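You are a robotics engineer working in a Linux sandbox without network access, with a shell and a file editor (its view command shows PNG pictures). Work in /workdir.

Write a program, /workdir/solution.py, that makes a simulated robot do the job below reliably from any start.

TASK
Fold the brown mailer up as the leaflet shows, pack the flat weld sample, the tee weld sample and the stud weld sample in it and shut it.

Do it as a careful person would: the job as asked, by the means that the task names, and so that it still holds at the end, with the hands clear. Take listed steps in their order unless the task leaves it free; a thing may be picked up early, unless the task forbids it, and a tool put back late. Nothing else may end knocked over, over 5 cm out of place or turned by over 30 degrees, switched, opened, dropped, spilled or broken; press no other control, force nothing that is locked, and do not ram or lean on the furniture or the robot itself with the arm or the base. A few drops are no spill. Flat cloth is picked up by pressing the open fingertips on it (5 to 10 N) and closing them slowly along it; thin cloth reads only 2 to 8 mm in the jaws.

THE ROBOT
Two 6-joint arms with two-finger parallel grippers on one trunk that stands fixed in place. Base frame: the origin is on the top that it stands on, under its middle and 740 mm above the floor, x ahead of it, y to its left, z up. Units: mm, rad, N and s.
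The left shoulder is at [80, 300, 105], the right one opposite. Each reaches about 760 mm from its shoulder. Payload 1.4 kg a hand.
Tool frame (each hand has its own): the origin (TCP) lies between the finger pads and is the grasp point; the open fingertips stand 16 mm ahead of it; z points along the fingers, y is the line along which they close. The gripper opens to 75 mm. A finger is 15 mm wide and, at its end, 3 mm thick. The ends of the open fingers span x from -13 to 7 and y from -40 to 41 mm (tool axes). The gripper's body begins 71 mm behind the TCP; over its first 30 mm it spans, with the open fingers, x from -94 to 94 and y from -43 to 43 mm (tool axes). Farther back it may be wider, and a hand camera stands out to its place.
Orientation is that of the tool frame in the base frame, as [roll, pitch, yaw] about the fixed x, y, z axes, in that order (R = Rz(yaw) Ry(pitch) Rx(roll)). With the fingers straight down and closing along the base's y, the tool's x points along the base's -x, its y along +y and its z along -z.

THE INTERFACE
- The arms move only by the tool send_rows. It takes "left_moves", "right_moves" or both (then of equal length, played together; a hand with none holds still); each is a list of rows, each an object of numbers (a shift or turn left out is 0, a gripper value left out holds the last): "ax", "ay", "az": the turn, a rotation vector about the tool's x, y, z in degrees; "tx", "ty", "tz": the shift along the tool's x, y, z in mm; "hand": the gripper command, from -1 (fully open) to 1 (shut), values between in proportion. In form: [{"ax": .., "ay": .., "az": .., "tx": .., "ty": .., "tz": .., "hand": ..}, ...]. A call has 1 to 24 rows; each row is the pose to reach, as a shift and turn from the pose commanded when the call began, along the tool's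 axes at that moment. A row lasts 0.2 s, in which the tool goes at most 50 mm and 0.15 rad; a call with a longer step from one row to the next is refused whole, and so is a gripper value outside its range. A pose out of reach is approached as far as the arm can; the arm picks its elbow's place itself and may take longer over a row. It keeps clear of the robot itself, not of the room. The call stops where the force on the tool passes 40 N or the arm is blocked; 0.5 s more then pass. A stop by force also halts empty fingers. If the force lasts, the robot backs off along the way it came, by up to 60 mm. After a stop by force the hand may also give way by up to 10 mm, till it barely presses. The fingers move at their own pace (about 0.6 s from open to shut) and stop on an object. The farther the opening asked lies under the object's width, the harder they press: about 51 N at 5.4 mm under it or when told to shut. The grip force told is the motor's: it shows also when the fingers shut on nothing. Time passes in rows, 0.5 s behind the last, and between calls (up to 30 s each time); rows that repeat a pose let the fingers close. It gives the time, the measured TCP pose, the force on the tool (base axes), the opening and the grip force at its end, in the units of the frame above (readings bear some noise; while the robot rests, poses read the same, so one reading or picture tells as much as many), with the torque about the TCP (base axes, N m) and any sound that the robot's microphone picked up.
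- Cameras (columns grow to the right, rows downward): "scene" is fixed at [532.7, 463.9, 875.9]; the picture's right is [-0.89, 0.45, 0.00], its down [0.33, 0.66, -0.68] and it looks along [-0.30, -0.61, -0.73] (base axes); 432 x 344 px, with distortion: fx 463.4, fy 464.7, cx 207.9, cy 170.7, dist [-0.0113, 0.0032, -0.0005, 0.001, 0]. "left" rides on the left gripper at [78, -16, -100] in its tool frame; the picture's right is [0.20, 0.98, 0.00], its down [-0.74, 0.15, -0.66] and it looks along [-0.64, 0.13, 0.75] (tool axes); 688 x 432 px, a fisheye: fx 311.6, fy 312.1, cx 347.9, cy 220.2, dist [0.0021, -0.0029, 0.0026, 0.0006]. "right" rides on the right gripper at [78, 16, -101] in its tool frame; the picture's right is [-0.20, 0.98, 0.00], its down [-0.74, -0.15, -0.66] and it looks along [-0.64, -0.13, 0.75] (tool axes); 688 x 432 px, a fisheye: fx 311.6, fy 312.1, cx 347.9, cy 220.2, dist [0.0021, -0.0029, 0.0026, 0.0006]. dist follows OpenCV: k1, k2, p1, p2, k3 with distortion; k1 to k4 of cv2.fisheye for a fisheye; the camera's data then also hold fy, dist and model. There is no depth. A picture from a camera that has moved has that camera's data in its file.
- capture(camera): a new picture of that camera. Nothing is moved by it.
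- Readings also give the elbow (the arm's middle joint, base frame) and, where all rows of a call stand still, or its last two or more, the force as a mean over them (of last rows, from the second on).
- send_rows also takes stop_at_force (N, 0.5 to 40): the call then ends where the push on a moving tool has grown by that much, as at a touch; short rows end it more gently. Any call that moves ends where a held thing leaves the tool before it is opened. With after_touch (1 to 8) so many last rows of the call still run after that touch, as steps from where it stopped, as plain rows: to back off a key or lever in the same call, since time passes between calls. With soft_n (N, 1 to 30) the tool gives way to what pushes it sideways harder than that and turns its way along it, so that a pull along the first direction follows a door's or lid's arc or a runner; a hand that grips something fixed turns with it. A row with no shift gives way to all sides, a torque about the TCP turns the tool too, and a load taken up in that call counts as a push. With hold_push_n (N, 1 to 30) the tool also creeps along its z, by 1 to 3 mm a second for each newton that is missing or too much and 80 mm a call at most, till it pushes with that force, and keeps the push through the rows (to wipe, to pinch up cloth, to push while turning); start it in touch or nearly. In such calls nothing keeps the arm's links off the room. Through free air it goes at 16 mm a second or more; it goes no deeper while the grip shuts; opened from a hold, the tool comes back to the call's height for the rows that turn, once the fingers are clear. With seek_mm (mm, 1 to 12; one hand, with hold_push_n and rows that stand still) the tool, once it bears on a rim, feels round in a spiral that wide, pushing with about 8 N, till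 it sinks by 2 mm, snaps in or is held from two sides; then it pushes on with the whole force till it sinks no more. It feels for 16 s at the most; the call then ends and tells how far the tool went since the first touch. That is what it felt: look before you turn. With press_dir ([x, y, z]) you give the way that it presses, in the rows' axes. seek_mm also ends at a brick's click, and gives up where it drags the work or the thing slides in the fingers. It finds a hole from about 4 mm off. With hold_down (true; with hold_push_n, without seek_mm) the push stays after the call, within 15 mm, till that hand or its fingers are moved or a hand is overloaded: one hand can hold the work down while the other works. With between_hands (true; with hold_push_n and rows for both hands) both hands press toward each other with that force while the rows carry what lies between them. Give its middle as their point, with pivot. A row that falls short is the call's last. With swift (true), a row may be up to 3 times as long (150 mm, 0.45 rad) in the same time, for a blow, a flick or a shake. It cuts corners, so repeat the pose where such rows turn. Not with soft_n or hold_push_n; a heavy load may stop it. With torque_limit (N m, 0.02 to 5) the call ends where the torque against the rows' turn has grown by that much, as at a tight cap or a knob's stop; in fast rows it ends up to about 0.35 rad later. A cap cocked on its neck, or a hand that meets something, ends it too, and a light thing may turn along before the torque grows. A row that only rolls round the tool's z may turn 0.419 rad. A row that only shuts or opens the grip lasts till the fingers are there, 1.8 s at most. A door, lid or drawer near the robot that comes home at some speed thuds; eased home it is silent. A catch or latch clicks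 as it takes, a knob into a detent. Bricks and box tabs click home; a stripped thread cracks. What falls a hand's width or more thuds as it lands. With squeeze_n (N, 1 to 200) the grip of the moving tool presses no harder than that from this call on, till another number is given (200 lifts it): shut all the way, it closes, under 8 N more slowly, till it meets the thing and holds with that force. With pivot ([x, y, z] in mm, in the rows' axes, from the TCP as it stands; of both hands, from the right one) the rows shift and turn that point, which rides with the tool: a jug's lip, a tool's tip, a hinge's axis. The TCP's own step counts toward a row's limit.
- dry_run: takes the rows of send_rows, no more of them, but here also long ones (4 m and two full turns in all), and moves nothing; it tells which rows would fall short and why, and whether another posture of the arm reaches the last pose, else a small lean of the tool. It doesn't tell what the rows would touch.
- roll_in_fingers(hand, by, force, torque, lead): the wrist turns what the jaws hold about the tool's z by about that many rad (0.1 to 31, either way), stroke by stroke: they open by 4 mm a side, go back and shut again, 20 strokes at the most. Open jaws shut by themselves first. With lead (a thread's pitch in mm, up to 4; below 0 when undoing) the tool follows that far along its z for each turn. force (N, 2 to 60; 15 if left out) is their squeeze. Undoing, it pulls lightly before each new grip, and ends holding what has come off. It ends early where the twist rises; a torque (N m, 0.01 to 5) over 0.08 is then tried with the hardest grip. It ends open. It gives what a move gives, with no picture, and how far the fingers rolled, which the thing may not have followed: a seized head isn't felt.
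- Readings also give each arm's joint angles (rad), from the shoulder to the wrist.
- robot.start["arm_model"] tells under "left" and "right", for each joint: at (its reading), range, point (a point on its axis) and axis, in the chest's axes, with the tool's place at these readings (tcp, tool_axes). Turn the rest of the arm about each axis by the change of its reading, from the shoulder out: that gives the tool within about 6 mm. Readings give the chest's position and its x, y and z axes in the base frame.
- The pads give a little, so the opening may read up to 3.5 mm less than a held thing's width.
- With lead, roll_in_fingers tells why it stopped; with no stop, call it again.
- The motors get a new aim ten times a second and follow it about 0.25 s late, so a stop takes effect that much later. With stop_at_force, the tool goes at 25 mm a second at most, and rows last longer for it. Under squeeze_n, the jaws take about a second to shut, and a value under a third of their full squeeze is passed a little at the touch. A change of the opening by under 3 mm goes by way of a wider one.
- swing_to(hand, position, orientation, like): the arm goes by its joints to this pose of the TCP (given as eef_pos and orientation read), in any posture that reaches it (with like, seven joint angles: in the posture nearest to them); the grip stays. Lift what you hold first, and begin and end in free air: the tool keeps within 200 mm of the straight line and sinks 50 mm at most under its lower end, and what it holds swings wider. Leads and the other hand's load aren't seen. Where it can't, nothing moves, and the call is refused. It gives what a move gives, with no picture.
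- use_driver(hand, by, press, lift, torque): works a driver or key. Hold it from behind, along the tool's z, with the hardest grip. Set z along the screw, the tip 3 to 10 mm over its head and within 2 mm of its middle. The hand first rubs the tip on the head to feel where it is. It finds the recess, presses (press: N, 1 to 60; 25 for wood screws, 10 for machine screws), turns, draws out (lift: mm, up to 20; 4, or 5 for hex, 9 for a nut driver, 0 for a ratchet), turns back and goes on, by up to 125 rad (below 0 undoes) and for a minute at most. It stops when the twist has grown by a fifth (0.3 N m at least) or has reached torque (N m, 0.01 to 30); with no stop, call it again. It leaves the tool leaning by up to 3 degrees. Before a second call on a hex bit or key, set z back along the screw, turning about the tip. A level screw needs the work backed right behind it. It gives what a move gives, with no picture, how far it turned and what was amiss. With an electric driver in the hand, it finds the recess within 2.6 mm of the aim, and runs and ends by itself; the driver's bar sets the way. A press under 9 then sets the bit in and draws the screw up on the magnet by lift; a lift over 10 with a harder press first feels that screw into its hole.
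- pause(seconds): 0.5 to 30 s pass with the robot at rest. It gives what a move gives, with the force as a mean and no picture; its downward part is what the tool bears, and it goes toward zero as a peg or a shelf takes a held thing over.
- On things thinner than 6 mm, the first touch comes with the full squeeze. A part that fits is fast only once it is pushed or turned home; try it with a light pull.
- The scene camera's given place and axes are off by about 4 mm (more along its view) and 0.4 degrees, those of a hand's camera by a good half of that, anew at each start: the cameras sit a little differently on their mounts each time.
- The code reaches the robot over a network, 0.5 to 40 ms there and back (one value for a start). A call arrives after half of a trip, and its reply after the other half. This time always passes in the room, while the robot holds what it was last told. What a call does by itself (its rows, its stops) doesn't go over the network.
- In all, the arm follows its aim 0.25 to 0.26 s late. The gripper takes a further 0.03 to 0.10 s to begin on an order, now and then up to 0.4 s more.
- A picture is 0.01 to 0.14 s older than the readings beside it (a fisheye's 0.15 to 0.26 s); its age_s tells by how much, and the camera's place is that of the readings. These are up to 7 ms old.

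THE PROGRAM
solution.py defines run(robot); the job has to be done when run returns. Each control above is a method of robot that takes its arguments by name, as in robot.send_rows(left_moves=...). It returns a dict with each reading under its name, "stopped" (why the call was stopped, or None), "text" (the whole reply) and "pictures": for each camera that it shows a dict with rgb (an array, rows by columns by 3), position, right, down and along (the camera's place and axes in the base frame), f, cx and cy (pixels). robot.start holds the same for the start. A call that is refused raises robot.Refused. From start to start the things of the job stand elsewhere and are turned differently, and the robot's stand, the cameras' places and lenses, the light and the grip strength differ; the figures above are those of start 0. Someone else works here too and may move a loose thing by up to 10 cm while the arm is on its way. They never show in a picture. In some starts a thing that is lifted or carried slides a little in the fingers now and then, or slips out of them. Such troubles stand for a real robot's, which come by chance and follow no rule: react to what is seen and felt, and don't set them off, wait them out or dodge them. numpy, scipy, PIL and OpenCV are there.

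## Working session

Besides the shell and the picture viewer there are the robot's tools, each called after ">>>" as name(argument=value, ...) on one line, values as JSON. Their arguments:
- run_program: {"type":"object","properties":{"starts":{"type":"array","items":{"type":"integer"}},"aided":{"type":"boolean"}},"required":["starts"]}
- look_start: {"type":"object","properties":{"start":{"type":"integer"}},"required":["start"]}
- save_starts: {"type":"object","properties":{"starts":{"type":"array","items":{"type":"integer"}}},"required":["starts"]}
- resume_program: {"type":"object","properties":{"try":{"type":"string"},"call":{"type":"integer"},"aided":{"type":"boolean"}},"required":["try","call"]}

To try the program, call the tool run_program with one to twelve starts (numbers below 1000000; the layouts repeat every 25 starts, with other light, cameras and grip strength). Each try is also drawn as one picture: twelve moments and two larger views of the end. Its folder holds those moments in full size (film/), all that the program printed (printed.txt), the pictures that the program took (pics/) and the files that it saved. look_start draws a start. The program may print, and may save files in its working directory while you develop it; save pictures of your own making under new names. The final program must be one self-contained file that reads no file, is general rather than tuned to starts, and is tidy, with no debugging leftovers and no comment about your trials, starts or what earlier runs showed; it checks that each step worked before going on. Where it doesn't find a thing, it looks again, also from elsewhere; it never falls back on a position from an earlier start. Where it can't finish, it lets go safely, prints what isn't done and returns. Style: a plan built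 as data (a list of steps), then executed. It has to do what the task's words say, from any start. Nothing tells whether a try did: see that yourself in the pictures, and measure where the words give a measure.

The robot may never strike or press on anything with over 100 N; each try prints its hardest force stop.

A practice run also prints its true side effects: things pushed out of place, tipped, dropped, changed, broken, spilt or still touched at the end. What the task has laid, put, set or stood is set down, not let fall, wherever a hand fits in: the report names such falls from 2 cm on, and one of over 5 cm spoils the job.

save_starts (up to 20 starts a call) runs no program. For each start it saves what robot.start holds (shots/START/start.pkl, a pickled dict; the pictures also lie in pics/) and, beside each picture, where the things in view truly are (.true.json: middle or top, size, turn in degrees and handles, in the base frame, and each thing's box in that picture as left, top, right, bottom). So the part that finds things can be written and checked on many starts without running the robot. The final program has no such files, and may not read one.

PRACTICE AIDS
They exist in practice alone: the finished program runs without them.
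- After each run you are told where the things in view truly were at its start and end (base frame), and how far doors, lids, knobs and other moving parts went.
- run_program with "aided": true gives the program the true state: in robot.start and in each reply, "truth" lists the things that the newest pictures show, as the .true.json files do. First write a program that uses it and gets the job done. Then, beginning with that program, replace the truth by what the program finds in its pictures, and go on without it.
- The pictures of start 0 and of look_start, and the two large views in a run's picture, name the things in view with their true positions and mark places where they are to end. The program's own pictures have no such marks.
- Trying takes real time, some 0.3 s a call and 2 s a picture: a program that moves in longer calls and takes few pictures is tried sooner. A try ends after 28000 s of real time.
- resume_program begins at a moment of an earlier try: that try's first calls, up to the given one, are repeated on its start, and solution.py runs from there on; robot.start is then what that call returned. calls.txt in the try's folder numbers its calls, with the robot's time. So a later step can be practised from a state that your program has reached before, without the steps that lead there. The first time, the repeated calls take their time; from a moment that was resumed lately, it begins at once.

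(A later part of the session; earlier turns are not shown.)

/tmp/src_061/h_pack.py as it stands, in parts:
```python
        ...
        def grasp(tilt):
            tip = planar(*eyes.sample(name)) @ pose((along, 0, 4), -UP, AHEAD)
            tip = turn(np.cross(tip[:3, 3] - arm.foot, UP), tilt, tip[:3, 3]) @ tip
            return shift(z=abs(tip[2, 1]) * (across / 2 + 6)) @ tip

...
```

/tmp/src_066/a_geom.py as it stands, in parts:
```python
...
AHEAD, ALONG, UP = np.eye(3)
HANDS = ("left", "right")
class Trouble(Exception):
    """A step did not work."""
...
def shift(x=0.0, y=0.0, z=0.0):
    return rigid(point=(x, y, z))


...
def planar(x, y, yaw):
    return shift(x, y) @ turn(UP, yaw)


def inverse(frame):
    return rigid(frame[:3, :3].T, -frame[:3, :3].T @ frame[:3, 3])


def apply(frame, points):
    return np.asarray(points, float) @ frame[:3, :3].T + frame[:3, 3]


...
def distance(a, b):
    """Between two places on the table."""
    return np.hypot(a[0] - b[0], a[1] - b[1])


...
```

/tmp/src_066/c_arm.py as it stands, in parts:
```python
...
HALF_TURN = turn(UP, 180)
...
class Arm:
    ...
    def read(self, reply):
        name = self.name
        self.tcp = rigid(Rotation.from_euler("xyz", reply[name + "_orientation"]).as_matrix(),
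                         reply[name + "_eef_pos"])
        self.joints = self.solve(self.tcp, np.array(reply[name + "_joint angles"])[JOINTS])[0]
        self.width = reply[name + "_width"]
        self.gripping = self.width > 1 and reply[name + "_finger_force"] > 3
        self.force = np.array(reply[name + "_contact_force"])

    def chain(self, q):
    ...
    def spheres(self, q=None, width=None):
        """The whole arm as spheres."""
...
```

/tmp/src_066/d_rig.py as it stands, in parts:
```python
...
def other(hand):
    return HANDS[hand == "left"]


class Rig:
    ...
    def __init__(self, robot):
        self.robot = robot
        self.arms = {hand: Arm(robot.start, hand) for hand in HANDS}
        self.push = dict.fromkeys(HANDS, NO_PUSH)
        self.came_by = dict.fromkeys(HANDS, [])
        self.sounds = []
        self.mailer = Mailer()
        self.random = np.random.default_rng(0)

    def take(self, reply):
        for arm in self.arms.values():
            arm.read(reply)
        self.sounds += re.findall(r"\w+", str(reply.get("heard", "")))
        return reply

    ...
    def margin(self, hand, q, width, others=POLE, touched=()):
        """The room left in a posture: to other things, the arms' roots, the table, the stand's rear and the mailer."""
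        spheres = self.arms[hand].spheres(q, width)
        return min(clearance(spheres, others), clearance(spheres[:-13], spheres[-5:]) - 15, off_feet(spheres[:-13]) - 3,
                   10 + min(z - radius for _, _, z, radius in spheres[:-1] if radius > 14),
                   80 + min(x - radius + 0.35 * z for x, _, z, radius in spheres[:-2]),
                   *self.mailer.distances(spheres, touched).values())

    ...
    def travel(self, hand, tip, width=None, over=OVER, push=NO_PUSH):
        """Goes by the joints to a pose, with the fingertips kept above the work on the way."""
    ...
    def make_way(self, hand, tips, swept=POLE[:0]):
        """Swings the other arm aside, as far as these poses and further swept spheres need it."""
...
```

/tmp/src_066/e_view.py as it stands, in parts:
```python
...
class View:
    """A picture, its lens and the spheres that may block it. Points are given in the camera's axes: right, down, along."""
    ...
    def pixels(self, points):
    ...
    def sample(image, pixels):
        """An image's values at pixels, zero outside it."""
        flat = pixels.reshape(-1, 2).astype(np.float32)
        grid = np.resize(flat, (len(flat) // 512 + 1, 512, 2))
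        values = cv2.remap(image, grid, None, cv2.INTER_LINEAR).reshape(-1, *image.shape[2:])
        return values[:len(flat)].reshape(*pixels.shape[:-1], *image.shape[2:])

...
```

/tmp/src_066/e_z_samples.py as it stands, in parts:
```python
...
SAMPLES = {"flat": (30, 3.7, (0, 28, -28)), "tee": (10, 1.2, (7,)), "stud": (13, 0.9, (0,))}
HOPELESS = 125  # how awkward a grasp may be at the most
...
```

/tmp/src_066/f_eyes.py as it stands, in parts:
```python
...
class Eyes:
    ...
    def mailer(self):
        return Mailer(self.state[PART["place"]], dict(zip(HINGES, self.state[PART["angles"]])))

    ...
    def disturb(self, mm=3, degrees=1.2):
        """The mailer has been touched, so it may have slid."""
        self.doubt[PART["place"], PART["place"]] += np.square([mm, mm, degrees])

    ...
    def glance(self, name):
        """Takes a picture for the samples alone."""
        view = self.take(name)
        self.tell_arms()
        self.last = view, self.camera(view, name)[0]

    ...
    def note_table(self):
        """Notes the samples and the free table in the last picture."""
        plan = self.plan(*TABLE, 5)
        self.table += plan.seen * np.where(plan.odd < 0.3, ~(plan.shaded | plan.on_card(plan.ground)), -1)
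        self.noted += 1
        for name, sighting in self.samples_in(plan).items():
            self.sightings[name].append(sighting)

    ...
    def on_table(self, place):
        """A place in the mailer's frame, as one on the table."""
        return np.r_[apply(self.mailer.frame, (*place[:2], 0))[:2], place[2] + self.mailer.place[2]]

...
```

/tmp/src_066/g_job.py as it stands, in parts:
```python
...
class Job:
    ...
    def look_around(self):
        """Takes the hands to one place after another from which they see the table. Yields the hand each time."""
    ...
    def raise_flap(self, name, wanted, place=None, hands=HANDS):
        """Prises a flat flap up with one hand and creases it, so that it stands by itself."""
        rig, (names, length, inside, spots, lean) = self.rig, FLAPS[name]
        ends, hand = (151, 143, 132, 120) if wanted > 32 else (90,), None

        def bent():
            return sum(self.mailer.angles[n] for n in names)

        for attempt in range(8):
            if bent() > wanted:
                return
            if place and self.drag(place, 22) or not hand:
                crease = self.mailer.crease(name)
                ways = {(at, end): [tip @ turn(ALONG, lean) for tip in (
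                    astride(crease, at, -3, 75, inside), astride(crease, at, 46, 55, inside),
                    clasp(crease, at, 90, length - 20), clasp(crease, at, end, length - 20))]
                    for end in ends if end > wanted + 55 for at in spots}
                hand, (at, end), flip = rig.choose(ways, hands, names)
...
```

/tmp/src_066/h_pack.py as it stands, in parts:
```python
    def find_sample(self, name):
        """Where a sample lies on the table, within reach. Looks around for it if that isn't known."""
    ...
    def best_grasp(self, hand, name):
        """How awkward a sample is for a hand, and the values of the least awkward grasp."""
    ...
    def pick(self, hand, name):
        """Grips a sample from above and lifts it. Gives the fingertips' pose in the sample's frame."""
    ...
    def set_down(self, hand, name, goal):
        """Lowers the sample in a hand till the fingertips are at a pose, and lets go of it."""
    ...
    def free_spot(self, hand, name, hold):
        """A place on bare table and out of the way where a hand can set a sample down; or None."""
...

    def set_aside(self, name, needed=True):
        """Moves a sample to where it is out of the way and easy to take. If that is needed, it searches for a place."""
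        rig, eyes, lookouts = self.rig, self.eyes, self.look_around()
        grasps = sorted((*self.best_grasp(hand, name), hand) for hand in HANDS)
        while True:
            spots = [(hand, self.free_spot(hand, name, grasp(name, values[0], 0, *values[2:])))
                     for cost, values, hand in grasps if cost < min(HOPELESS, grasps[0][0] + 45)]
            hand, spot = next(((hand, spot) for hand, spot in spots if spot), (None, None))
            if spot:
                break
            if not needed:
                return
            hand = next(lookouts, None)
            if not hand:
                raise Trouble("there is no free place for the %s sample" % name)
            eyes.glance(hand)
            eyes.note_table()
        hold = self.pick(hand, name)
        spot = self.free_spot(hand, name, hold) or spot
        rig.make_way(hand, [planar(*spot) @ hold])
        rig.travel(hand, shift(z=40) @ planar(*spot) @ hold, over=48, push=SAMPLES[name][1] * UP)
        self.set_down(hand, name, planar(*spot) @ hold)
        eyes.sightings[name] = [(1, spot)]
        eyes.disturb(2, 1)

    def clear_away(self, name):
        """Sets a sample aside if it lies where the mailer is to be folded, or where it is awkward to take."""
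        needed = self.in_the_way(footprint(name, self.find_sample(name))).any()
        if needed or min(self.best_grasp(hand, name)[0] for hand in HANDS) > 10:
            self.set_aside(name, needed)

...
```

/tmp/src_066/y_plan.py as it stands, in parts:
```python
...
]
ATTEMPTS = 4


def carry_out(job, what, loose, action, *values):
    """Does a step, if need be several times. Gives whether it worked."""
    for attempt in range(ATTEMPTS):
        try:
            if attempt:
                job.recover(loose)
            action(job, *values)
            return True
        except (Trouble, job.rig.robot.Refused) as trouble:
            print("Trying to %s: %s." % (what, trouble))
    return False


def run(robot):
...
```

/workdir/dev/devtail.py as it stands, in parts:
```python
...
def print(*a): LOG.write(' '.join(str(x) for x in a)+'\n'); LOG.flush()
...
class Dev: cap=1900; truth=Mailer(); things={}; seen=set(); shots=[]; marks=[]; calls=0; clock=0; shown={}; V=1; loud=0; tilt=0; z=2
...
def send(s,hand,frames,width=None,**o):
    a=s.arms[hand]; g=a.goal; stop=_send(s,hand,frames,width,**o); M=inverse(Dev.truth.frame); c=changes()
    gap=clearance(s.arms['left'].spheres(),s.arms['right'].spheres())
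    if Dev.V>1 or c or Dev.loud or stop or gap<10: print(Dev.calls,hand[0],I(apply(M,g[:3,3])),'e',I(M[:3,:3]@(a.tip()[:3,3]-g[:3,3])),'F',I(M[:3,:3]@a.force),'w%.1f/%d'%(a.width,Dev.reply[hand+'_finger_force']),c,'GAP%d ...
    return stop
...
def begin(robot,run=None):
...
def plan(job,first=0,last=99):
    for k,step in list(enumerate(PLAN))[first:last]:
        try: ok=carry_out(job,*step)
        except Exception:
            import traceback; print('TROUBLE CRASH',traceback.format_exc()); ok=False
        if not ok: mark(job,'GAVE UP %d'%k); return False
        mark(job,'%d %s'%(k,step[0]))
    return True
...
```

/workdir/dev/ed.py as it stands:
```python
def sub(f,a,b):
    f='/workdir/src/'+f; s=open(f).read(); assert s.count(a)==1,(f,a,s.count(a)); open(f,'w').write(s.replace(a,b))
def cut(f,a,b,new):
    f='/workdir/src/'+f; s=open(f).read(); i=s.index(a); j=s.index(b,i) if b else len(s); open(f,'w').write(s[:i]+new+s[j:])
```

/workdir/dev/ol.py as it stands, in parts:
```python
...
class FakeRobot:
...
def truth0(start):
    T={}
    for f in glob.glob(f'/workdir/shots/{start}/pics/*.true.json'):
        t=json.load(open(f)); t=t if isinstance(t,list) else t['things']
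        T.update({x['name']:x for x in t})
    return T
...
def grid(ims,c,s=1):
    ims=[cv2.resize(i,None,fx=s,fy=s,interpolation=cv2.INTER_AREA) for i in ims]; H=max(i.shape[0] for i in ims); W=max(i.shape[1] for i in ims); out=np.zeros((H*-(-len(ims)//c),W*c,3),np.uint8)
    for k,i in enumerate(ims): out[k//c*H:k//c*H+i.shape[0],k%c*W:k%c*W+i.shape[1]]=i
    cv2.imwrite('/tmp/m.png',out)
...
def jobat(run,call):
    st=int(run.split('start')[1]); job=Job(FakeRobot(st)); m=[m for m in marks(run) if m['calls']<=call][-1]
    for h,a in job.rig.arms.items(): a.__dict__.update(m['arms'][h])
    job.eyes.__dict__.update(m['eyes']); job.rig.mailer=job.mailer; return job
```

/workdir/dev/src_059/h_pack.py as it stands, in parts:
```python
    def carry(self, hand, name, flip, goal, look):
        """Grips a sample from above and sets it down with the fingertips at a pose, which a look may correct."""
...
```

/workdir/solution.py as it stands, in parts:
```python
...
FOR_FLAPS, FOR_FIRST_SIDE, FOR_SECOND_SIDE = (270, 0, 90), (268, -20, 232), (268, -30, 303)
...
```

```bash
cd /workdir; for d in runs/066_start*; do echo "# $d"; grep -E "Trying|Working|Not done|heard no|clearly|STOP|CRASH" $d/log.txt | cut -c1-170; done; sed -n '/== [0-9]* 4 clear/,$p' runs/066_start27/log.txt | grep -v "samples *$" | cut -c1-110 | head -70
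```

```text
# runs/066_start25
# runs/066_start26
Trying to clear the tee sample away: the tee sample isn't where it was seen.
# runs/066_start27
Trying to clear the stud sample away: there is no free place for the stud sample.
Trying to clear the stud sample away: there is no free place for the stud sample.
Trying to clear the stud sample away: there is no free place for the stud sample.
Trying to clear the stud sample away: there is no free place for the stud sample.
# runs/066_start28
# runs/066_start34
# runs/066_start37
# runs/066_start38
100 r -25,-71,21 e 3,-4,-1 F -2,4,6 w59.8/0 M207,-98,103 front=12  STOP stopped in row 5 (right hand): the force on the tool passed its limit at 40 N (the reading
130 r -26,-75,1 e 1,-1,1 F 0,0,5 w64.8/0 M199,-98,104  STOP stopped in row 1 (right hand): the force on the tool passed its limit at 40 N (the reading
# runs/066_start40
# runs/066_start41
345 l -74,84,23 e -12,-6,2 F -4,-2,2 w49.5/0 M275,-18,89 be-=90  STOP row 1 (row 1: the arm can't take that pose from this posture; short by 0.0 mm and 0.052 ra
# runs/066_start45
92 l 26,-71,1 e -2,-1,1 F 3,3,4 w57.9/2 M228,128,100  STOP stopped in row 1 (left hand): the force on the tool passed its limit at 40 N (the readings
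745 l -50,-50,90 e -38,-100,56 F -3,-5,-3 w60.3/0   STOP row 20 (row 20: joint 4 at its end (1 is at the shoulder); short by 7.0 mm and 0.07 rad)
# runs/066_start46
# runs/066_start49
487 l -84,-4,4 e -1,8,9 F 0,-1,1 w14.8/0 inner-=106  STOP row 1 (row 1: the arm can't take that pose from this posture; short by 0.0 mm and 0.052 ra
== 68 4 clear the tee sample away t=124
72 samples  flat 0.90 d-1,0,0
80 samples  stud 0.75 d-1,2,2
84 samples  stud 0.79 d4,-8,-3
88 samples  flat 0.62 d-355,122,75
92 samples  tee 0.83 d0,-4,-1
102 samples  stud 0.89 d0,0,-1 tee 0.55 d-438,566,158
107 samples  tee 0.65 d-176,541,-95
111 samples  flat 0.87 d-2,2,0
114 samples  tee 0.82 d1,-4,1
120 samples  tee 0.80 d-1,-2,1 flat 0.52 d417,-979,-15
123 samples  flat 0.92 d-1,1,0
126 samples  tee 0.75 d-1,-2,1
130 samples  tee 0.53 d-407,357,-50 flat 0.52 d-408,-509,-49
135 samples  stud 0.86 d-2,-1,-1 tee 0.51 d-574,652,-140 flat 0.56 d-465,-116,34
Trying to clear the stud sample away: there is no free place for the stud sample.
TROUBLE recover
137 look s  s177 d -2,-1,0  
141 look l  s310 d -1,0,0  
145 look r  s206 d -1,0,0  
== 145 recovered t=269
149 samples  flat 0.90 d-1,0,0
156 samples  stud 0.75 d-1,2,2
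160 samples  stud 0.76 d3,-8,1
164 samples  flat 0.62 d-315,121,75
168 samples  tee 0.83 d0,-4,-1
178 samples  stud 0.89 d0,0,-1 tee 0.53 d-437,566,138
183 samples  tee 0.63 d-176,541,-95
187 samples  flat 0.87 d-2,2,0
190 samples  tee 0.81 d0,-3,1
196 samples  tee 0.79 d0,-2,1
199 samples  flat 0.92 d-2,1,0
202 samples  tee 0.74 d-1,-2,3
206 samples  tee 0.53 d-426,436,-71 flat 0.50 d-410,-519,-47
211 samples  stud 0.86 d-1,-1,-1 flat 0.56 d-511,-83,41
Trying to clear the stud sample away: there is no free place for the stud sample.
TROUBLE recover
213 look s  s175 d -1,-1,0  
217 look l  s317 d -1,-1,0  
221 look r  s194 d -1,0,0  
== 221 recovered t=417
225 samples  flat 0.90 d-1,-1,0
232 samples  flat 0.60 d-169,-281,-47
236 samples  stud 0.79 d3,-8,0 tee 0.48 d-225,405,168
240 samples  flat 0.62 d-355,121,75
244 samples  tee 0.82 d0,-4,1
254 samples  stud 0.89 d0,0,1 tee 0.55 d-439,565,160
259 samples  tee 0.66 d-177,541,-97
263 samples  flat 0.86 d-2,1,0
266 samples  tee 0.82 d0,-3,-1
272 samples  tee 0.80 d0,-2,1 flat 0.52 d413,-974,-15
275 samples  flat 0.92 d-2,0,0
278 samples  tee 0.74 d-1,-2,3
282 samples  tee 0.53 d-407,354,-48 flat 0.52 d-414,-521,-43
287 samples  stud 0.86 d-2,-2,-1 flat 0.56 d-465,-120,34
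Trying to clear the stud sample away: there is no free place for the stud sample.
TROUBLE recover
289 look s  s178 d -1,-1,0  
293 look l  s309 d -1,-1,0  
297 look r  s204 d -1,0,0  
== 297 recovered t=557
301 samples  flat 0.90 d-1,0,0
308 samples  stud 0.76 d0,2,2
312 samples  stud 0.78 d2,-9,0 tee 0.49 d-224,406,168
316 samples  flat 0.62 d-315,120,75
320 samples  tee 0.81 d0,-4,1
330 samples  stud 0.90 d0,-1,-1 tee 0.55 d-439,564,160
335 samples  tee 0.64 d-176,541,-97
339 samples  flat 0.88 d-2,1,0
342 samples  tee 0.82 d-1,-3,-1
```

View /workdir/runs/066_start28/film.png

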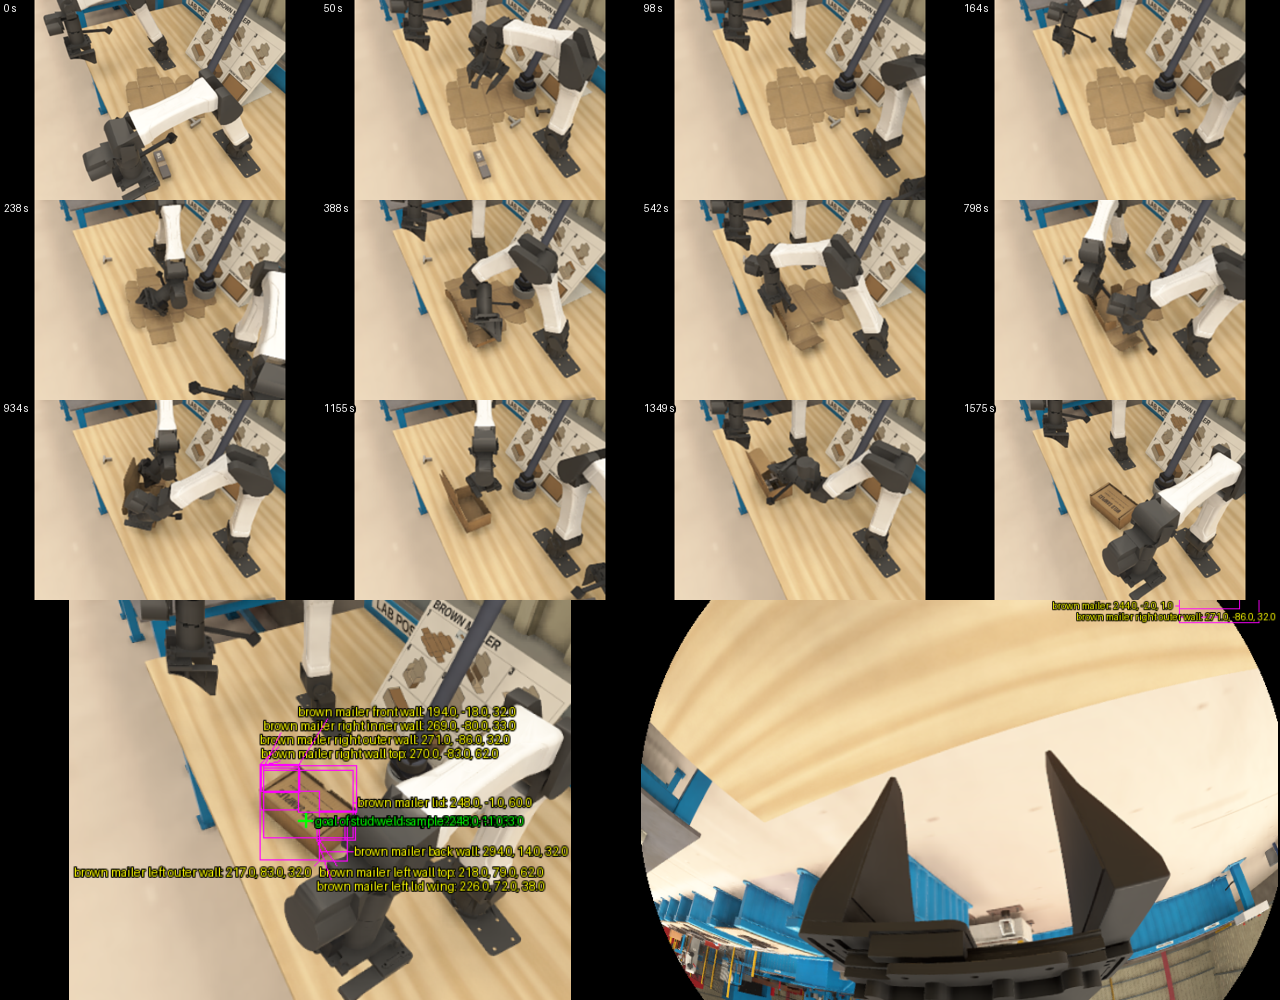

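```bash
cd /workdir && python3 - <<'E'
exec(open('dev/ed.py').read())
cut('h_pack.py','    def set_aside','    def clear_away','''    def carry(self, hand, name, spot_for):
        """Picks a sample up and sets it down at a spot that follows from how the hand holds it."""
        rig, hold = self.rig, self.pick(hand, name)
        spot = spot_for(hold)
        rig.make_way(hand, [planar(*spot) @ hold])
        rig.travel(hand, shift(z=40) @ planar(*spot) @ hold, over=48, push=SAMPLES[name][1] * UP)
        self.set_down(hand, name, planar(*spot) @ hold)
        self.eyes.sightings[name] = [(1, spot)]
        self.eyes.disturb(2, 1)

    def hand_over(self, hand, name):
        """Leaves a sample on the flat blank, where the other hand can take it."""
        rig, upright = self.rig, grasp(name, 0, 0, 0, SAMPLES[name][2][0])
        spots = [self.eyes.on_table((x, 0, yaw)) for x in (0, 60, -60, 120, -120) for yaw in range(0, 360, 30)]

        def room(spot, hold):
            taking = max(rig.room(other(hand), [planar(*spot) @ upright @ flip], (), 60) for flip in (np.eye(4), HALF_TURN))
            beside = [distance(spot, self.eyes.sample(k)) - 110 for k in set(SAMPLES) - {name} if self.eyes.sample(k)]
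            return min(taking, rig.room(hand, [planar(*spot) @ hold], (), 60), 25, *beside)

        if self.mailer.angles["front"] > 10 or max(room(spot, upright) for spot in spots) < 10:
            raise Trouble("there is no free place for the %s sample" % name)
        self.carry(hand, name, lambda hold: tuple(max(spots, key=lambda spot: room(spot, hold))))

    def set_aside(self, name, needed=True):
        """Moves a sample to where it is out of the way and easy to take. If that is needed, it searches for a place."""
        lookouts, handed = self.look_around(), False
        while True:
            grasps = sorted((*self.best_grasp(hand, name), hand) for hand in HANDS)
            for cost, (lean, _, half, along), hand in (way for way in grasps if way[0] < min(HOPELESS, grasps[0][0] + 45)):
                spot = self.free_spot(hand, name, grasp(name, lean, 0, half, along))
                if spot:
                    return self.carry(hand, name, lambda hold: self.free_spot(hand, name, hold) or spot)
            if not needed:
                return
            hand = next(lookouts, None)
            if hand:
                self.eyes.glance(hand)
                self.eyes.note_table()
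                self.find_sample(name)
            elif handed:
                raise Trouble("there is no free place for the %s sample" % name)
            else:
                self.hand_over(grasps[0][2], name)
                handed = True

''')
sub('d_rig.py','''        self.sounds = []
''','''        self.sounds, self.clock = [], robot.start["clock"]
''')
sub('d_rig.py','''        self.sounds += re''','''        self.clock = reply["clock"]
        self.sounds += re''')
sub('y_plan.py','ATTEMPTS = 4\n','ATTEMPTS, PATIENCE = 4, 700  # how often, and for how many seconds, a step is begun anew\n')
sub('y_plan.py','''    for attempt in range(ATTEMPTS):
        try:''','''    began = job.rig.clock
    for attempt in range(ATTEMPTS):
        try:''')
sub('y_plan.py','''(what, trouble))
''','''(what, trouble))
        if job.rig.clock > began + PATIENCE:
            break
''')
E
cat dev/fake2; cat dev/fake2.py 2>/dev/null | head -90; cat src/a_geom.py | head -30; grep -n "def distances" -A16 src/b_box.py
```

```text
#!/usr/bin/env python3
# fake2 start [run call]: offline pass of solution.py with a perfect robot and blind eyes; prints margins per step
import sys,os,pickle,json,glob,numpy as np
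os.makedirs('/tmp/fake',exist_ok=True); os.chdir('/tmp/fake')
G={'__name__':'x'}; exec(compile(open('/workdir/solution.py').read(),'solution.py','exec'),G); globals().update({k:v for k,v in G.items() if k not in('print','__name__')})
n=int(sys.argv[1]); st=pickle.load(open(f'/workdir/shots/{n%25}/start.pkl','rb')); T={}
for f in glob.glob(f'/workdir/shots/{n%25}/pics/*.true.json'):
    t=json.load(open(f)); T.update({x['name']:x for x in (t if isinstance(t,list) else t['things'])})
st['truth']=list(T.values())
class R:
    Refused=Exception
    def __init__(s):
        s.start=st; s.a={h:Arm(st,h) for h in HANDS}; s.clock=0; s.pics=0; s.reset()
        if len(sys.argv)>2:
            m=[m for m in pickle.load(open(glob.glob(f'/workdir/runs/{sys.argv[2]}*/marks.pkl')[0],'rb')) if m['calls']==int(sys.argv[3])][-1]
            for h in HANDS: s.a[h].__dict__.update(m['arms'][h])
            s.clock=m['clock']; s.start=dict(st,**s.reply()); s.start.pop('truth')
    def reset(s): s.w=dict(gap=999,pole=999,table=999,short=0)
    def reply(s):
        r=dict(clock=s.clock,stopped=None,text='')
        for h,a in s.a.items():
            q=np.zeros(7); q[JOINTS]=a.joints; t=a.chain(a.joints)[0]
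            r.update({h+'_eef_pos':t[:3,3],h+'_orientation':Rotation.from_matrix(t[:3,:3]).as_euler('xyz'),h+'_joint angles':q,h+'_width':a.width,h+'_contact_force':np.zeros(3),h+'_wrist_torque':np.zeros(3),h+'_finger_force':50*(a.width<=MINW[0]+.01 and a.width>1)})
        return r
    def send_rows(s,left_moves=None,right_moves=None,**o):
        M={h:m for h,m in(('left',left_moves),('right',right_moves)) if m}; c0={h:s.a[h].commanded for h in M}
        for i in range(len(list(M.values())[0])):
            for h in M:
                a=s.a[h]; m=M[h][i]; t=c0[h]@rigid(rotation(np.radians([m['ax'],m['ay'],m['az']])),[m['tx'],m['ty'],m['tz']]); d=apart(a.commanded,t); assert d[0]<=50 and d[1]<8.59,d
                a.commanded=t; q=a.solve(t,a.joints)[0]; a.joints=np.clip(q,a.range[:,0],a.range[:,1]); s.w['short']=max(s.w['short'],np.degrees(abs(q-a.joints).max()))
                if 'hand' in m: a.width=max(MINW[0]*(a.width>=MINW[0]),37.5*(1-m['hand']))+(9 if 14==o.get('squeeze_n') else 0)
                a.offsets=JOB[0].rig.arms[h].offsets; S=a.spheres(); s.w['pole']=min(s.w['pole'],clearance(S,POLE)); Z=S[:-2][S[:-2,3]>7]; s.w['table']=min(s.w['table'],(Z[:,2]-Z[:,3]).min())
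            s.w['gap']=min(s.w['gap'],clearance(s.a['left'].spheres(),s.a['right'].spheres())); s.clock+=.2
        s.clock+=.5; return s.reply()
    def pause(s,seconds): s.clock+=seconds; return s.reply()
    def capture(s,camera): s.pics+=1; return dict(pictures=st['pictures'])
MINW=[2.5]
def withw(name,w):
    f=getattr(Job,name,None)
    def g(*a):
        MINW[0]=w; r=f(*a); MINW[0]=2.5; return r
    if f: setattr(Job,name,g)
withw('roll_in',9); withw('hold_side',9)
_pick=Job.pick
def pick(s,hand,name): MINW[0]=SAMPLES[name][0]-1; return _pick(s,hand,name)
Job.pick=pick
_sd=Job.set_down
def sd(s,hand,name,goal):
    _sd(s,hand,name,goal); MINW[0]=2.5
Job.set_down=sd
def places(s):
    out={}
    for k in SAMPLES:
        t=T.get(k+' weld sample',dict(centre=[150,600],yaw=0)); out[k]=(1,s.sample(k) or (*t['centre'][:2],t['yaw']+(90 if k=='tee' else 0)))
    return out
Eyes.samples_in=lambda s,p:places(s); Eyes.plan=lambda *a:None; Eyes.glance=lambda *a:None; Eyes.sample_inside=lambda s,k:None
def note(s):
    s.table[:]=-1; s.table[(-100+420)//5:(320+420)//5,(-700+720)//5:((435 if n%25 in(11,17,23) else 700)+720)//5]=1
    s.table[(15+420)//5:(110+420)//5,(190+720)//5:(410+720)//5]=-1
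    for k,v in places(s).items(): s.sightings[k]=[v]
Eyes.note_table=note; Eyes.unaimed=lambda *a:False
_seat=Job.seat
def seat(s,*a): s.rig.sounds.append('click'); _seat(s,*a)
Job.seat=seat
_cw=Job.curl_wing
def cw(s,h,side): _cw(s,h,side); s.eyes.expect('wing'+side,89,1); s.eyes.tell_arms()
Job.curl_wing=cw
_ee=Eyes.expect_either; NL=[0]
def ee(s,*c):
    if 'lid' in c[0]:
        NL[0]+=1; c=[c[0] if NL[0]<=2*int(os.environ.get('RETRY',0)) else c[2] if NL[0]==2+2*int(os.environ.get('RETRY',0)) else c[1]]
    _ee(s,*(c[::-1] if len(c)==3 and 'lid' not in c[0] else c)); s.cases=[]
Eyes.expect_either=ee
JOB=[]; _init=Job.__init__
def init(s,r): _init(s,r); JOB.append(s)
Job.__init__=init; r=R()
def look(s,cam,*a,**k): r.pics+=1; Dev.truth=s.mailer; s.tell_arms(); return True
def locate(s,*a): s.state[:3]=Dev.truth.place; return True
Eyes.look=look; Eyes.locate=locate; Eyes.fit=lambda *a:True
_prise=Job.prise
Job.prise=lambda *a:_prise(*a)*0+(20 if a[4]<4 else 36)
if len(sys.argv)==2: Eyes.see_fingers=lambda *a:None
_mark=G['mark']
def mark(job,label): print(Dev.calls,label,'t=%.0f pics=%d'%(r.clock,r.pics),{k:round(v) for k,v in r.w.items()}); r.reset()
G['mark']=mark; G['print']=lambda *a:print(*a) if str(a[0]).startswith(('TROU','#','Try')) else None
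G['FAKE']=1; G['run'](r)
"""Fold a roll-end mailer, pack three weld samples in it and shut it."""
import re
from contextlib import suppress
from copy import copy
from functools import cached_property
from itertools import chain, product
from types import SimpleNamespace

import cv2
import numpy as np
from scipy.ndimage import maximum_filter1d
from scipy.sparse.csgraph import dijkstra
from scipy.spatial import ConvexHull
from scipy.spatial.transform import Rotation

AHEAD, ALONG, UP = np.eye(3)
HANDS = ("left", "right")


class Trouble(Exception):
    """A step did not work."""


# ---------------------------------------------------------------- geometry

def sind(a):
    return np.sin(np.radians(a))


def cosd(a):
80:    def distances(self, spheres, touched=()):
81-        """How far spheres (x, y, z, radius) stay from each raised panel that doesn't hang on a touched crease."""
82-        out = {}
83-        for name, frame in self.moved.items():
84-            if name in self.raised and not set(lineage(name)) & set(touched):
85-                flat = apply(inverse(frame), spheres[:, :3])
86-                beside = (flat[:, :2] @ HULLS[name][:, :2].T + HULLS[name][:, 2]).max(1).clip(0)
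87-                out[name] = (np.hypot(beside, flat[:, 2] - CARD / 2) - spheres[:, 3]).min() - CARD / 2
88-        return out
89-
90-    @cached_property
91-    def raised(self):
92-        return {name for name, frame in self.moved.items() if max(PANELS[name][3] @ frame[2, :2]) + frame[2, 3] > 12}
```

```bash
cd /workdir && python3 - <<'E'
exec(open('dev/ed.py').read())
sub('h_pack.py','''            beside = [distance(spot, self.eyes.sample(k)) - 110 for k in set(SAMPLES) - {name} if self.eyes.sample(k)]
''','''            beside = [distance(spot, place) - 110 for place in others if place is not None]
''')
sub('h_pack.py','''for yaw in range(0, 360, 30)]

''','''for yaw in range(0, 360, 30)]
        others = [self.eyes.sample(known) for known in SAMPLES if known != name]

''')
E
grep -l CRASH runs/06[3-6]*/log.txt; grep -A8 CRASH runs/06[3-6]*/log.txt | grep Error | head
cat > /tmp/e2.py <<'E'
_fs=Job.free_spot
Job.free_spot=lambda s,h,n,hold: None if (h,n)==('left','stud') else _fs(s,h,n,hold)
_c=Job.carry
def carry(s,h,n,f): _c(s,h,n,f); print('# carried',h,n,np.round(s.eyes.sample(n)),s.mailer.place)
Job.carry=carry
def run(robot):
    job=begin(robot); plan(job,0,6)
E
dev/mk2 < /tmp/e2.py; (time dev/fake2 2) 2>&1 | tail -16 & (dev/fake2 21 2>&1 | tail -12 > /tmp/f21.txt); wait; cat /tmp/f21.txt
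```

```text
runs/063_start2/log.txt
runs/063_start24/log.txt
runs/064_start2/log.txt
runs/064_start9/log.txt
runs/065_start15/log.txt
2 0 find the mailer t=0 pics=1 {'gap': 999, 'pole': 999, 'table': 999, 'short': 0}
5 1 aim the right hand t=11 pics=4 {'gap': 222, 'pole': 34, 'table': 118, 'short': 0}
10 2 aim the left hand t=26 pics=8 {'gap': 72, 'pole': 25, 'table': 112, 'short': 0}
# carried left flat [244. 484.  45.] [ 173. -106.  110.]
25 3 clear the flat sample away t=48 pics=8 {'gap': 99, 'pole': 75, 'table': 35, 'short': 0}
# carried left tee [176. 549.  65.] [ 173. -106.  110.]
39 4 clear the tee sample away t=69 pics=8 {'gap': 331, 'pole': 176, 'table': 36, 'short': 0}
# carried left stud [ 214. -219.  410.] [ 173. -106.  110.]
# carried right stud [ 259. -467.  230.] [ 173. -106.  110.]
109 5 clear the stud sample away t=202 pics=8 {'gap': 62, 'pole': 28, 'table': 30, 'short': 0}

real	0m19.957s
user	0m19.601s
sys	0m0.179s
2 0 find the mailer t=0 pics=1 {'gap': 999, 'pole': 999, 'table': 999, 'short': 0}
5 1 aim the right hand t=9 pics=4 {'gap': 347, 'pole': 172, 'table': 118, 'short': 0}
10 2 aim the left hand t=23 pics=8 {'gap': 80, 'pole': 38, 'table': 112, 'short': 0}
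# carried left flat [244. 484.  45.] [ 266. -266.   72.]
26 3 clear the flat sample away t=46 pics=8 {'gap': 108, 'pole': 95, 'table': 35, 'short': 0}
# carried left tee [176. 549. 245.] [ 266. -266.   72.]
41 4 clear the tee sample away t=70 pics=8 {'gap': 261, 'pole': 53, 'table': 35, 'short': 0}
41 5 clear the stud sample away t=70 pics=8 {'gap': 999, 'pole': 999, 'table': 999, 'short': 0}
```

```bash
cd /workdir && for f in $(grep -l CRASH runs/06[3-6]*/log.txt); do grep -E "^[A-Za-z.]*(Error|Exception)" $f; done
python3 - <<'E'
exec(open('dev/ed.py').read())
sub('h_pack.py','''            return min(taking, rig.room(hand, [planar(*spot) @ hold], (), 60), 25, *beside)
''','''            return min(taking, rig.room(hand, [planar(*spot) @ hold], (), 60), 30 - abs(spot[1]) / 20, *beside)
''')
E
dev/mk2 < /tmp/e2.py; dev/fake2 2 2>&1 | tail -4
cat src/[a-y]_*.py > solution.py; python3 -m py_compile solution.py; python3 -m pyflakes solution.py 2>&1 | head; awk 'length>125' solution.py | wc -l; grep -n "#" solution.py | grep -v "^[0-9]*:# ----" | cut -c1-150; grep -nE "open\(|truth|pickle|Dev\b" solution.py; wc solution.py
```

```text
SystemError: time cap
SystemError: time cap
SystemError: time cap
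SystemError: time cap
SystemError: time cap
39 4 clear the tee sample away t=69 pics=8 {'gap': 331, 'pole': 176, 'table': 36, 'short': 0}
# carried left stud [ 214. -219.  410.] [ 173. -106.  110.]
# carried right stud [ 259. -467.  230.] [ 173. -106.  110.]
109 5 clear the stud sample away t=202 pics=8 {'gap': 62, 'pole': 28, 'table': 30, 'short': 0}
python3.13: No module named pyflakes
0
101:# Mailer frame: origin under the middle of the floor panel, y toward the lid, z up.
140:# Crease frames: x away from the crease along the flat panel, y along the crease, z out of the inner face.
165:        self.panels = np.array(list(self.moved.values()))  # from the flat blank to where each panel now is
193:# All hand poses are those of the point between the fingertips, with the tool's axes.
199:STIFFNESS = np.array([300, 450, 450, 11, 12, 11.0])  # N m / rad, of the joints' servos
200:FLEX = np.array([0, 0.5, 0, 10, 10, 10]) / 1000  # rad / N m, unseen by the motors
202:FOOT = (62, 300), (42, 106)  # middle and half size of the plate that an arm stands on
348:GIVE = 0.12  # mm / N, of the links and pads
350:OVER = 90  # mm, the height at which the fingertips pass over the work
644:# Sample frames: origin under the middle, x along the bar, the tee's stem or the stud's shank, z up.
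657:# A sample that slips out of the fingers may land on its plate.
661:# name: (width in the jaws, weight in N, where along it the jaws may take it)
663:HOPELESS = 125  # how awkward a grasp may be at the most
826:# What the pictures tell, and how well it is known beforehand (mm, degrees).
833:TABLE = (300, 0), 720  # middle and half size of the square that is searched for samples
1243:# Places (x, y, turn) at which both arms reach the mailer for each part of the work.
1246:# The (angle, spread) of a side's outer wall, top and inner wall after they have been let go.
1249:# The lid after it has been let go: sprung open, shut, or ajar with the tuck flap inside.
1252:# (how far the arm is swung outward, how far the hand is turned outward)
1254:# name: (creases, length, how far inside the crease the card is pinned, where along it that may be, the hand's lean)
2200:# (what is done, the creases that may be anywhere if it fails, the action, its values)
2227:ATTEMPTS, PATIENCE = 4, 700  # how often, and for how many seconds, a step is begun anew
  2254  14641 118252 solution.py
```

```bash
cd /workdir && python3 - <<'E'
exec(open('/workdir/dev/ol.py').read())
job=jobat('066_start27',140); rig=job.rig; name='stud'
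print([job.best_grasp(h,name) for h in HANDS])
v=job.best_grasp('left',name)[1]; hold=grasp(name,v[0],v[1]*(abs(v[1])>10),*v[2:]); up=grasp(name,0,0,0,0)
for x in (0,60,-60,120,-120):
    print(x,job.eyes.on_table((x,0,0)),[(int(max(rig.room('right',[planar(*s)@up@f],(),60) for f in (np.eye(4),HALF_TURN))),int(rig.room('left',[planar(*s)@hold],(),60))) for s in [job.eyes.on_table((x,0,y)) for y in range(0,360,30)]])
E
python3 - <<'E'
import ast,re,collections
s=open('/workdir/solution.py').read(); t=ast.parse(s)
c=collections.Counter(re.findall(r'[A-Za-z_]\w*',s))
names={n.name for n in ast.walk(t) if isinstance(n,(ast.FunctionDef,ast.ClassDef))}|{n.id for n in ast.walk(t) if isinstance(n,ast.Name)}|{n.attr for n in ast.walk(t) if isinstance(n,ast.Attribute) and isinstance(n.ctx,ast.Store)}|{a.name for n in ast.walk(t) if isinstance(n,(ast.Import,ast.ImportFrom)) for a in n.names}
import builtins
print([n for n in names if c[n]==1 and not hasattr(builtins,n)])
loads={n.attr for n in ast.walk(t) if isinstance(n,ast.Attribute) and isinstance(n.ctx,ast.Load)}
print({n.attr for n in ast.walk(t) if isinstance(n,ast.Attribute) and isinstance(n.ctx,ast.Store)}-loads)
for f in ast.walk(t):
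    if isinstance(f,ast.FunctionDef):
        st={n.id for n in ast.walk(f) if isinstance(n,ast.Name) and isinstance(n.ctx,ast.Store)}|{a.arg for a in f.args.args}; ld={n.id for n in ast.walk(f) if isinstance(n,ast.Name) and isinstance(n.ctx,ast.Load)}
        u=st-ld-{'_','self'}
        if u: print(f.name,u)
E
ls -d runs/*start22 runs/*start47 2>/dev/null
```

```text
[(np.float64(26.822725718425506), (25, 0, 0, 0)), (np.float64(102.94349995739164), (0, -28, 180, 0))]
0 [ 171.2 -106.8  110.1] [(52, 53), (53, 28), (53, 49), (53, 26), (44, -99), (35, -99), (52, -99), (53, -99), (53, 5), (53, 50), (53, 53), (47, 53)]
60 [150.6 -50.4 110.1] [(26, 49), (31, -1), (35, 2), (53, 23), (53, -99), (53, -99), (29, -99), (36, -99), (48, 5), (53, 53), (53, 53), (53, 53)]
-60 [ 191.8 -163.1  110.1] [(50, 41), (36, 51), (46, 30), (33, 0), (2, -99), (14, -99), (42, -99), (37, -99), (53, -15), (40, 30), (14, 53), (22, 45)]
120 [130.    5.9 110.1] [(25, 24), (16, 21), (24, -30), (8, 3), (44, -99), (32, -99), (25, -99), (20, -99), (34, 6), (20, 51), (45, 32), (37, 36)]
-120 [ 212.4 -219.5  110.1] [(21, 33), (22, 26), (34, -99), (-6, -99), (-12, -99), (23, -99), (18, -99), (29, -99), (39, -99), (4, -99), (-2, 20), (25, 22)]
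['numpy', 'run']
{'force'}
raise_flap {'attempt'}
set_aside {'cost'}
```

```bash
cd /workdir && python3 - <<'E'
exec(open('/workdir/dev/ol.py').read())
r=FakeRobot(22); ims=[r.start['pictures'][c]['rgb'][...,::-1].copy() for c in ('scene','left','right')]
v=View(r.start['pictures']['scene'])
g=np.stack(np.meshgrid(np.arange(-200,800,2.5),np.arange(-700,700,2.5),[0.],indexing='ij'),-1)[:,:,0]
im=v.sample(v.rgb,v.pixels(apply(inverse(v.given),g))).astype(np.uint8)[...,::-1].copy()
for y in range(-600,700,100): cv2.line(im,(int((y+700)/2.5),0),(int((y+700)/2.5),399),(0,255,0) if y==0 else (255,0,0),1)
for x in range(-100,800,100): cv2.line(im,(0,int((x+200)/2.5)),(600,int((x+200)/2.5)),(0,255,0) if x==0 else (255,0,0),1)
ims[0]=cv2.resize(ims[0],None,fx=1.25,fy=1.25)
grid(ims+[im[::-1,::-1].copy()],2,1)
for k,t in truth0(22).items():
    if 'brown mailer ' not in k: print(k,t.get('centre'),t.get('yaw'),t.get('size'))
E
```

```text
brown mailer [252.0, -297.0, 2.0] -42.0 [176.0, 103.0, 3.0]
flat weld sample [509.0, -535.0, 9.0] -126.0 [100.0, 30.0, 18.0]
tee weld sample [657.0, -259.0, 9.0] -139.0 [50.0, 44.0, 18.0]
stud weld sample [529.0, -352.0, 11.0] 116.0 [58.0, 38.0, 21.0]
```

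View /tmp/m.png

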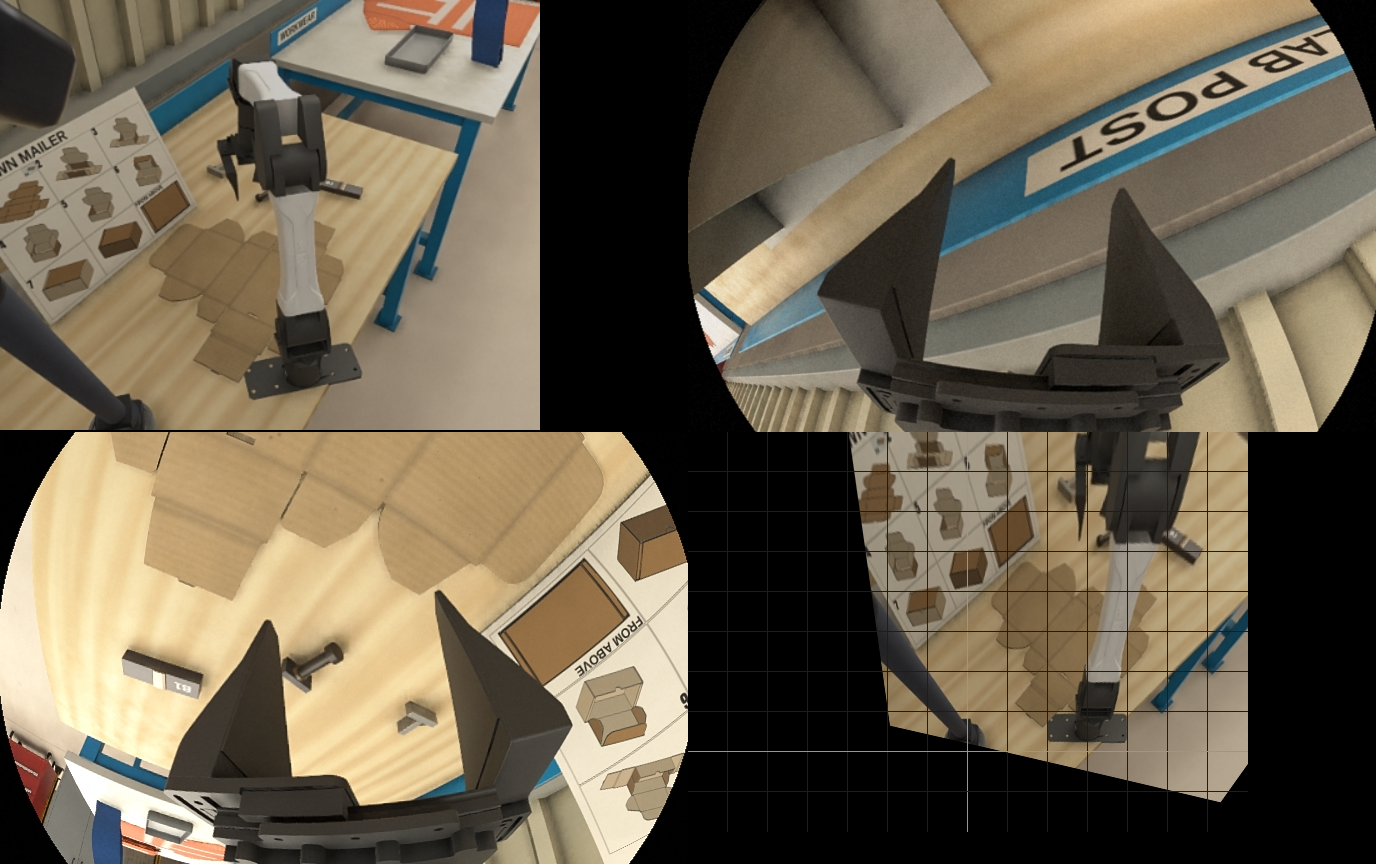

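```bash
cd /workdir && python3 - <<'E'
exec(open('dev/ed.py').read())
sub('d_rig.py','for _, _, z, radius in spheres[:-1] if radius > 14),','for _, _, z, radius in spheres[len(self.arms[hand].load):-1] if radius > 14),')
sub('g_job.py','''        for attempt in range(8):
            if bent()''','''        for _ in range(8):
            if bent()''')
sub('h_pack.py','for cost, (lean, _, half, along), hand in (way','for _, (lean, _, half, along), hand in (way')
sub('c_arm.py','''        self.force = np.array(reply[name + "_contact_force"])
''','')
s=open('dev/devtail.py').read().replace("M[:3,:3]@a.force","M[:3,:3]@np.array(Dev.reply[hand+'_contact_force'])"); open('dev/devtail.py','w').write(s)
E
dev/mk2 < /tmp/e2.py; (dev/fake2 2 2>&1 | tail -6 >/tmp/f2.txt) & (dev/fake2 9 2>&1 | tail -8 > /tmp/f9.txt); wait; cat /tmp/f2.txt /tmp/f9.txt
dev/mk2 < /tmp/e1.py;  (dev/fake2 11 2>&1 | cut -c1-120 >/tmp/f2.txt) & (dev/fake2 18 2>&1 | cut -c1-120 > /tmp/f9.txt); wait; sed -n '4,7p;$p' /tmp/f2.txt; sed -n '4,7p;$p' /tmp/f9.txt; grep -h "Try\|TROU" /tmp/f2.txt /tmp/f9.txt
```

```text
25 3 clear the flat sample away t=48 pics=8 {'gap': 99, 'pole': 75, 'table': 35, 'short': 0}
# carried left tee [176. 549.  65.] [ 173. -106.  110.]
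39 4 clear the tee sample away t=69 pics=8 {'gap': 331, 'pole': 176, 'table': 36, 'short': 0}
# carried left stud [132.   7. 410.] [ 173. -106.  110.]
# carried right stud [ 259. -467.  230.] [ 173. -106.  110.]
102 5 clear the stud sample away t=193 pics=8 {'gap': 120, 'pole': 37, 'table': 36, 'short': 0}
6 1 aim the right hand t=11 pics=5 {'gap': 286, 'pole': 94, 'table': 112, 'short': 0}
11 2 aim the left hand t=24 pics=9 {'gap': 84, 'pole': 42, 'table': 113, 'short': 0}
# carried left flat [244. 484.  45.] [ 243. -164.   -3.]
27 3 clear the flat sample away t=50 pics=9 {'gap': 106, 'pole': 15, 'table': 35, 'short': 0}
# carried left tee [262. 374. 200.] [ 243. -164.   -3.]
41 4 clear the tee sample away t=71 pics=9 {'gap': 404, 'pole': 212, 'table': 35, 'short': 0}
# carried right stud [ 259. -467.  230.] [ 243. -164.   -3.]
56 5 clear the stud sample away t=98 pics=9 {'gap': 188, 'pole': 158, 'table': 36, 'short': 0}
29 3 clear the flat sample away t=59 pics=8 {'gap': 54, 'pole': 64, 'table': 35, 'short': 0}
43 4 clear the tee sample away t=76 pics=8 {'gap': 360, 'pole': 171, 'table': 36, 'short': 0}
43 5 clear the stud sample away t=76 pics=8 {'gap': 999, 'pole': 999, 'table': 999, 'short': 0}
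76 6 raise the front wall t=138 pics=12 {'gap': 313, 'pole': 108, 'table': -4, 'short': 0}
643 23 take the hands away t=1190 pics=77 {'gap': 290, 'pole': 169, 'table': 121, 'short': 0}
26 3 clear the flat sample away t=50 pics=8 {'gap': 110, 'pole': 82, 'table': 35, 'short': 0}
40 4 clear the tee sample away t=71 pics=8 {'gap': 377, 'pole': 212, 'table': 35, 'short': 0}
54 5 clear the stud sample away t=90 pics=8 {'gap': 331, 'pole': 212, 'table': 35, 'short': 0}
88 6 raise the front wall t=158 pics=12 {'gap': 198, 'pole': 60, 'table': -6, 'short': 0}
634 23 take the hands away t=1171 pics=75 {'gap': 290, 'pole': 169, 'table': 121, 'short': 0}
```

```bash
cd /workdir && python3 - <<'E'
exec(open('dev/ed.py').read())
sub('h_pack.py','''            return min(taking, rig.room(hand, [planar(*spot) @ hold], (), 60), 30 - abs(spot[1]) / 20, *beside)
''','''            leaving = rig.room(hand, [planar(*spot) @ hold], (), 60)
            return min(taking, leaving, 35 - distance(spot, FOR_FLAPS) / 20, *beside)
''')
E
dev/mk2 < /tmp/e2.py; dev/fake2 2 2>&1 | tail -3; cat src/[a-y]_*.py > solution.py; python3 -m py_compile solution.py && rm -rf /tmp/src_067 && cp -r src /tmp/src_067 && cp solution.py /tmp/solution_067.py; tail -22 solution.py
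```

```text
# carried left stud [152. -50. 200.] [ 173. -106.  110.]
# carried right stud [ 259. -467.   50.] [ 173. -106.  110.]
101 5 clear the stud sample away t=193 pics=8 {'gap': 79, 'pole': 25, 'table': 36, 'short': 0}
    for attempt in range(ATTEMPTS):
        try:
            if attempt:
                job.recover(loose)
            action(job, *values)
            return True
        except (Trouble, job.rig.robot.Refused) as trouble:
            print("Trying to %s: %s." % (what, trouble))
        if job.rig.clock > began + PATIENCE:
            break
    return False


def run(robot):
    job = Job(robot)
    for index, step in enumerate(PLAN):
        if not carry_out(job, *step):
            with suppress(Trouble, robot.Refused):
                job.stand_clear()
            print("Not done: " + "; ".join(step[0] for step in PLAN[index:]) + ".")
            return
    print("The mailer is folded, packed and shut.")
```

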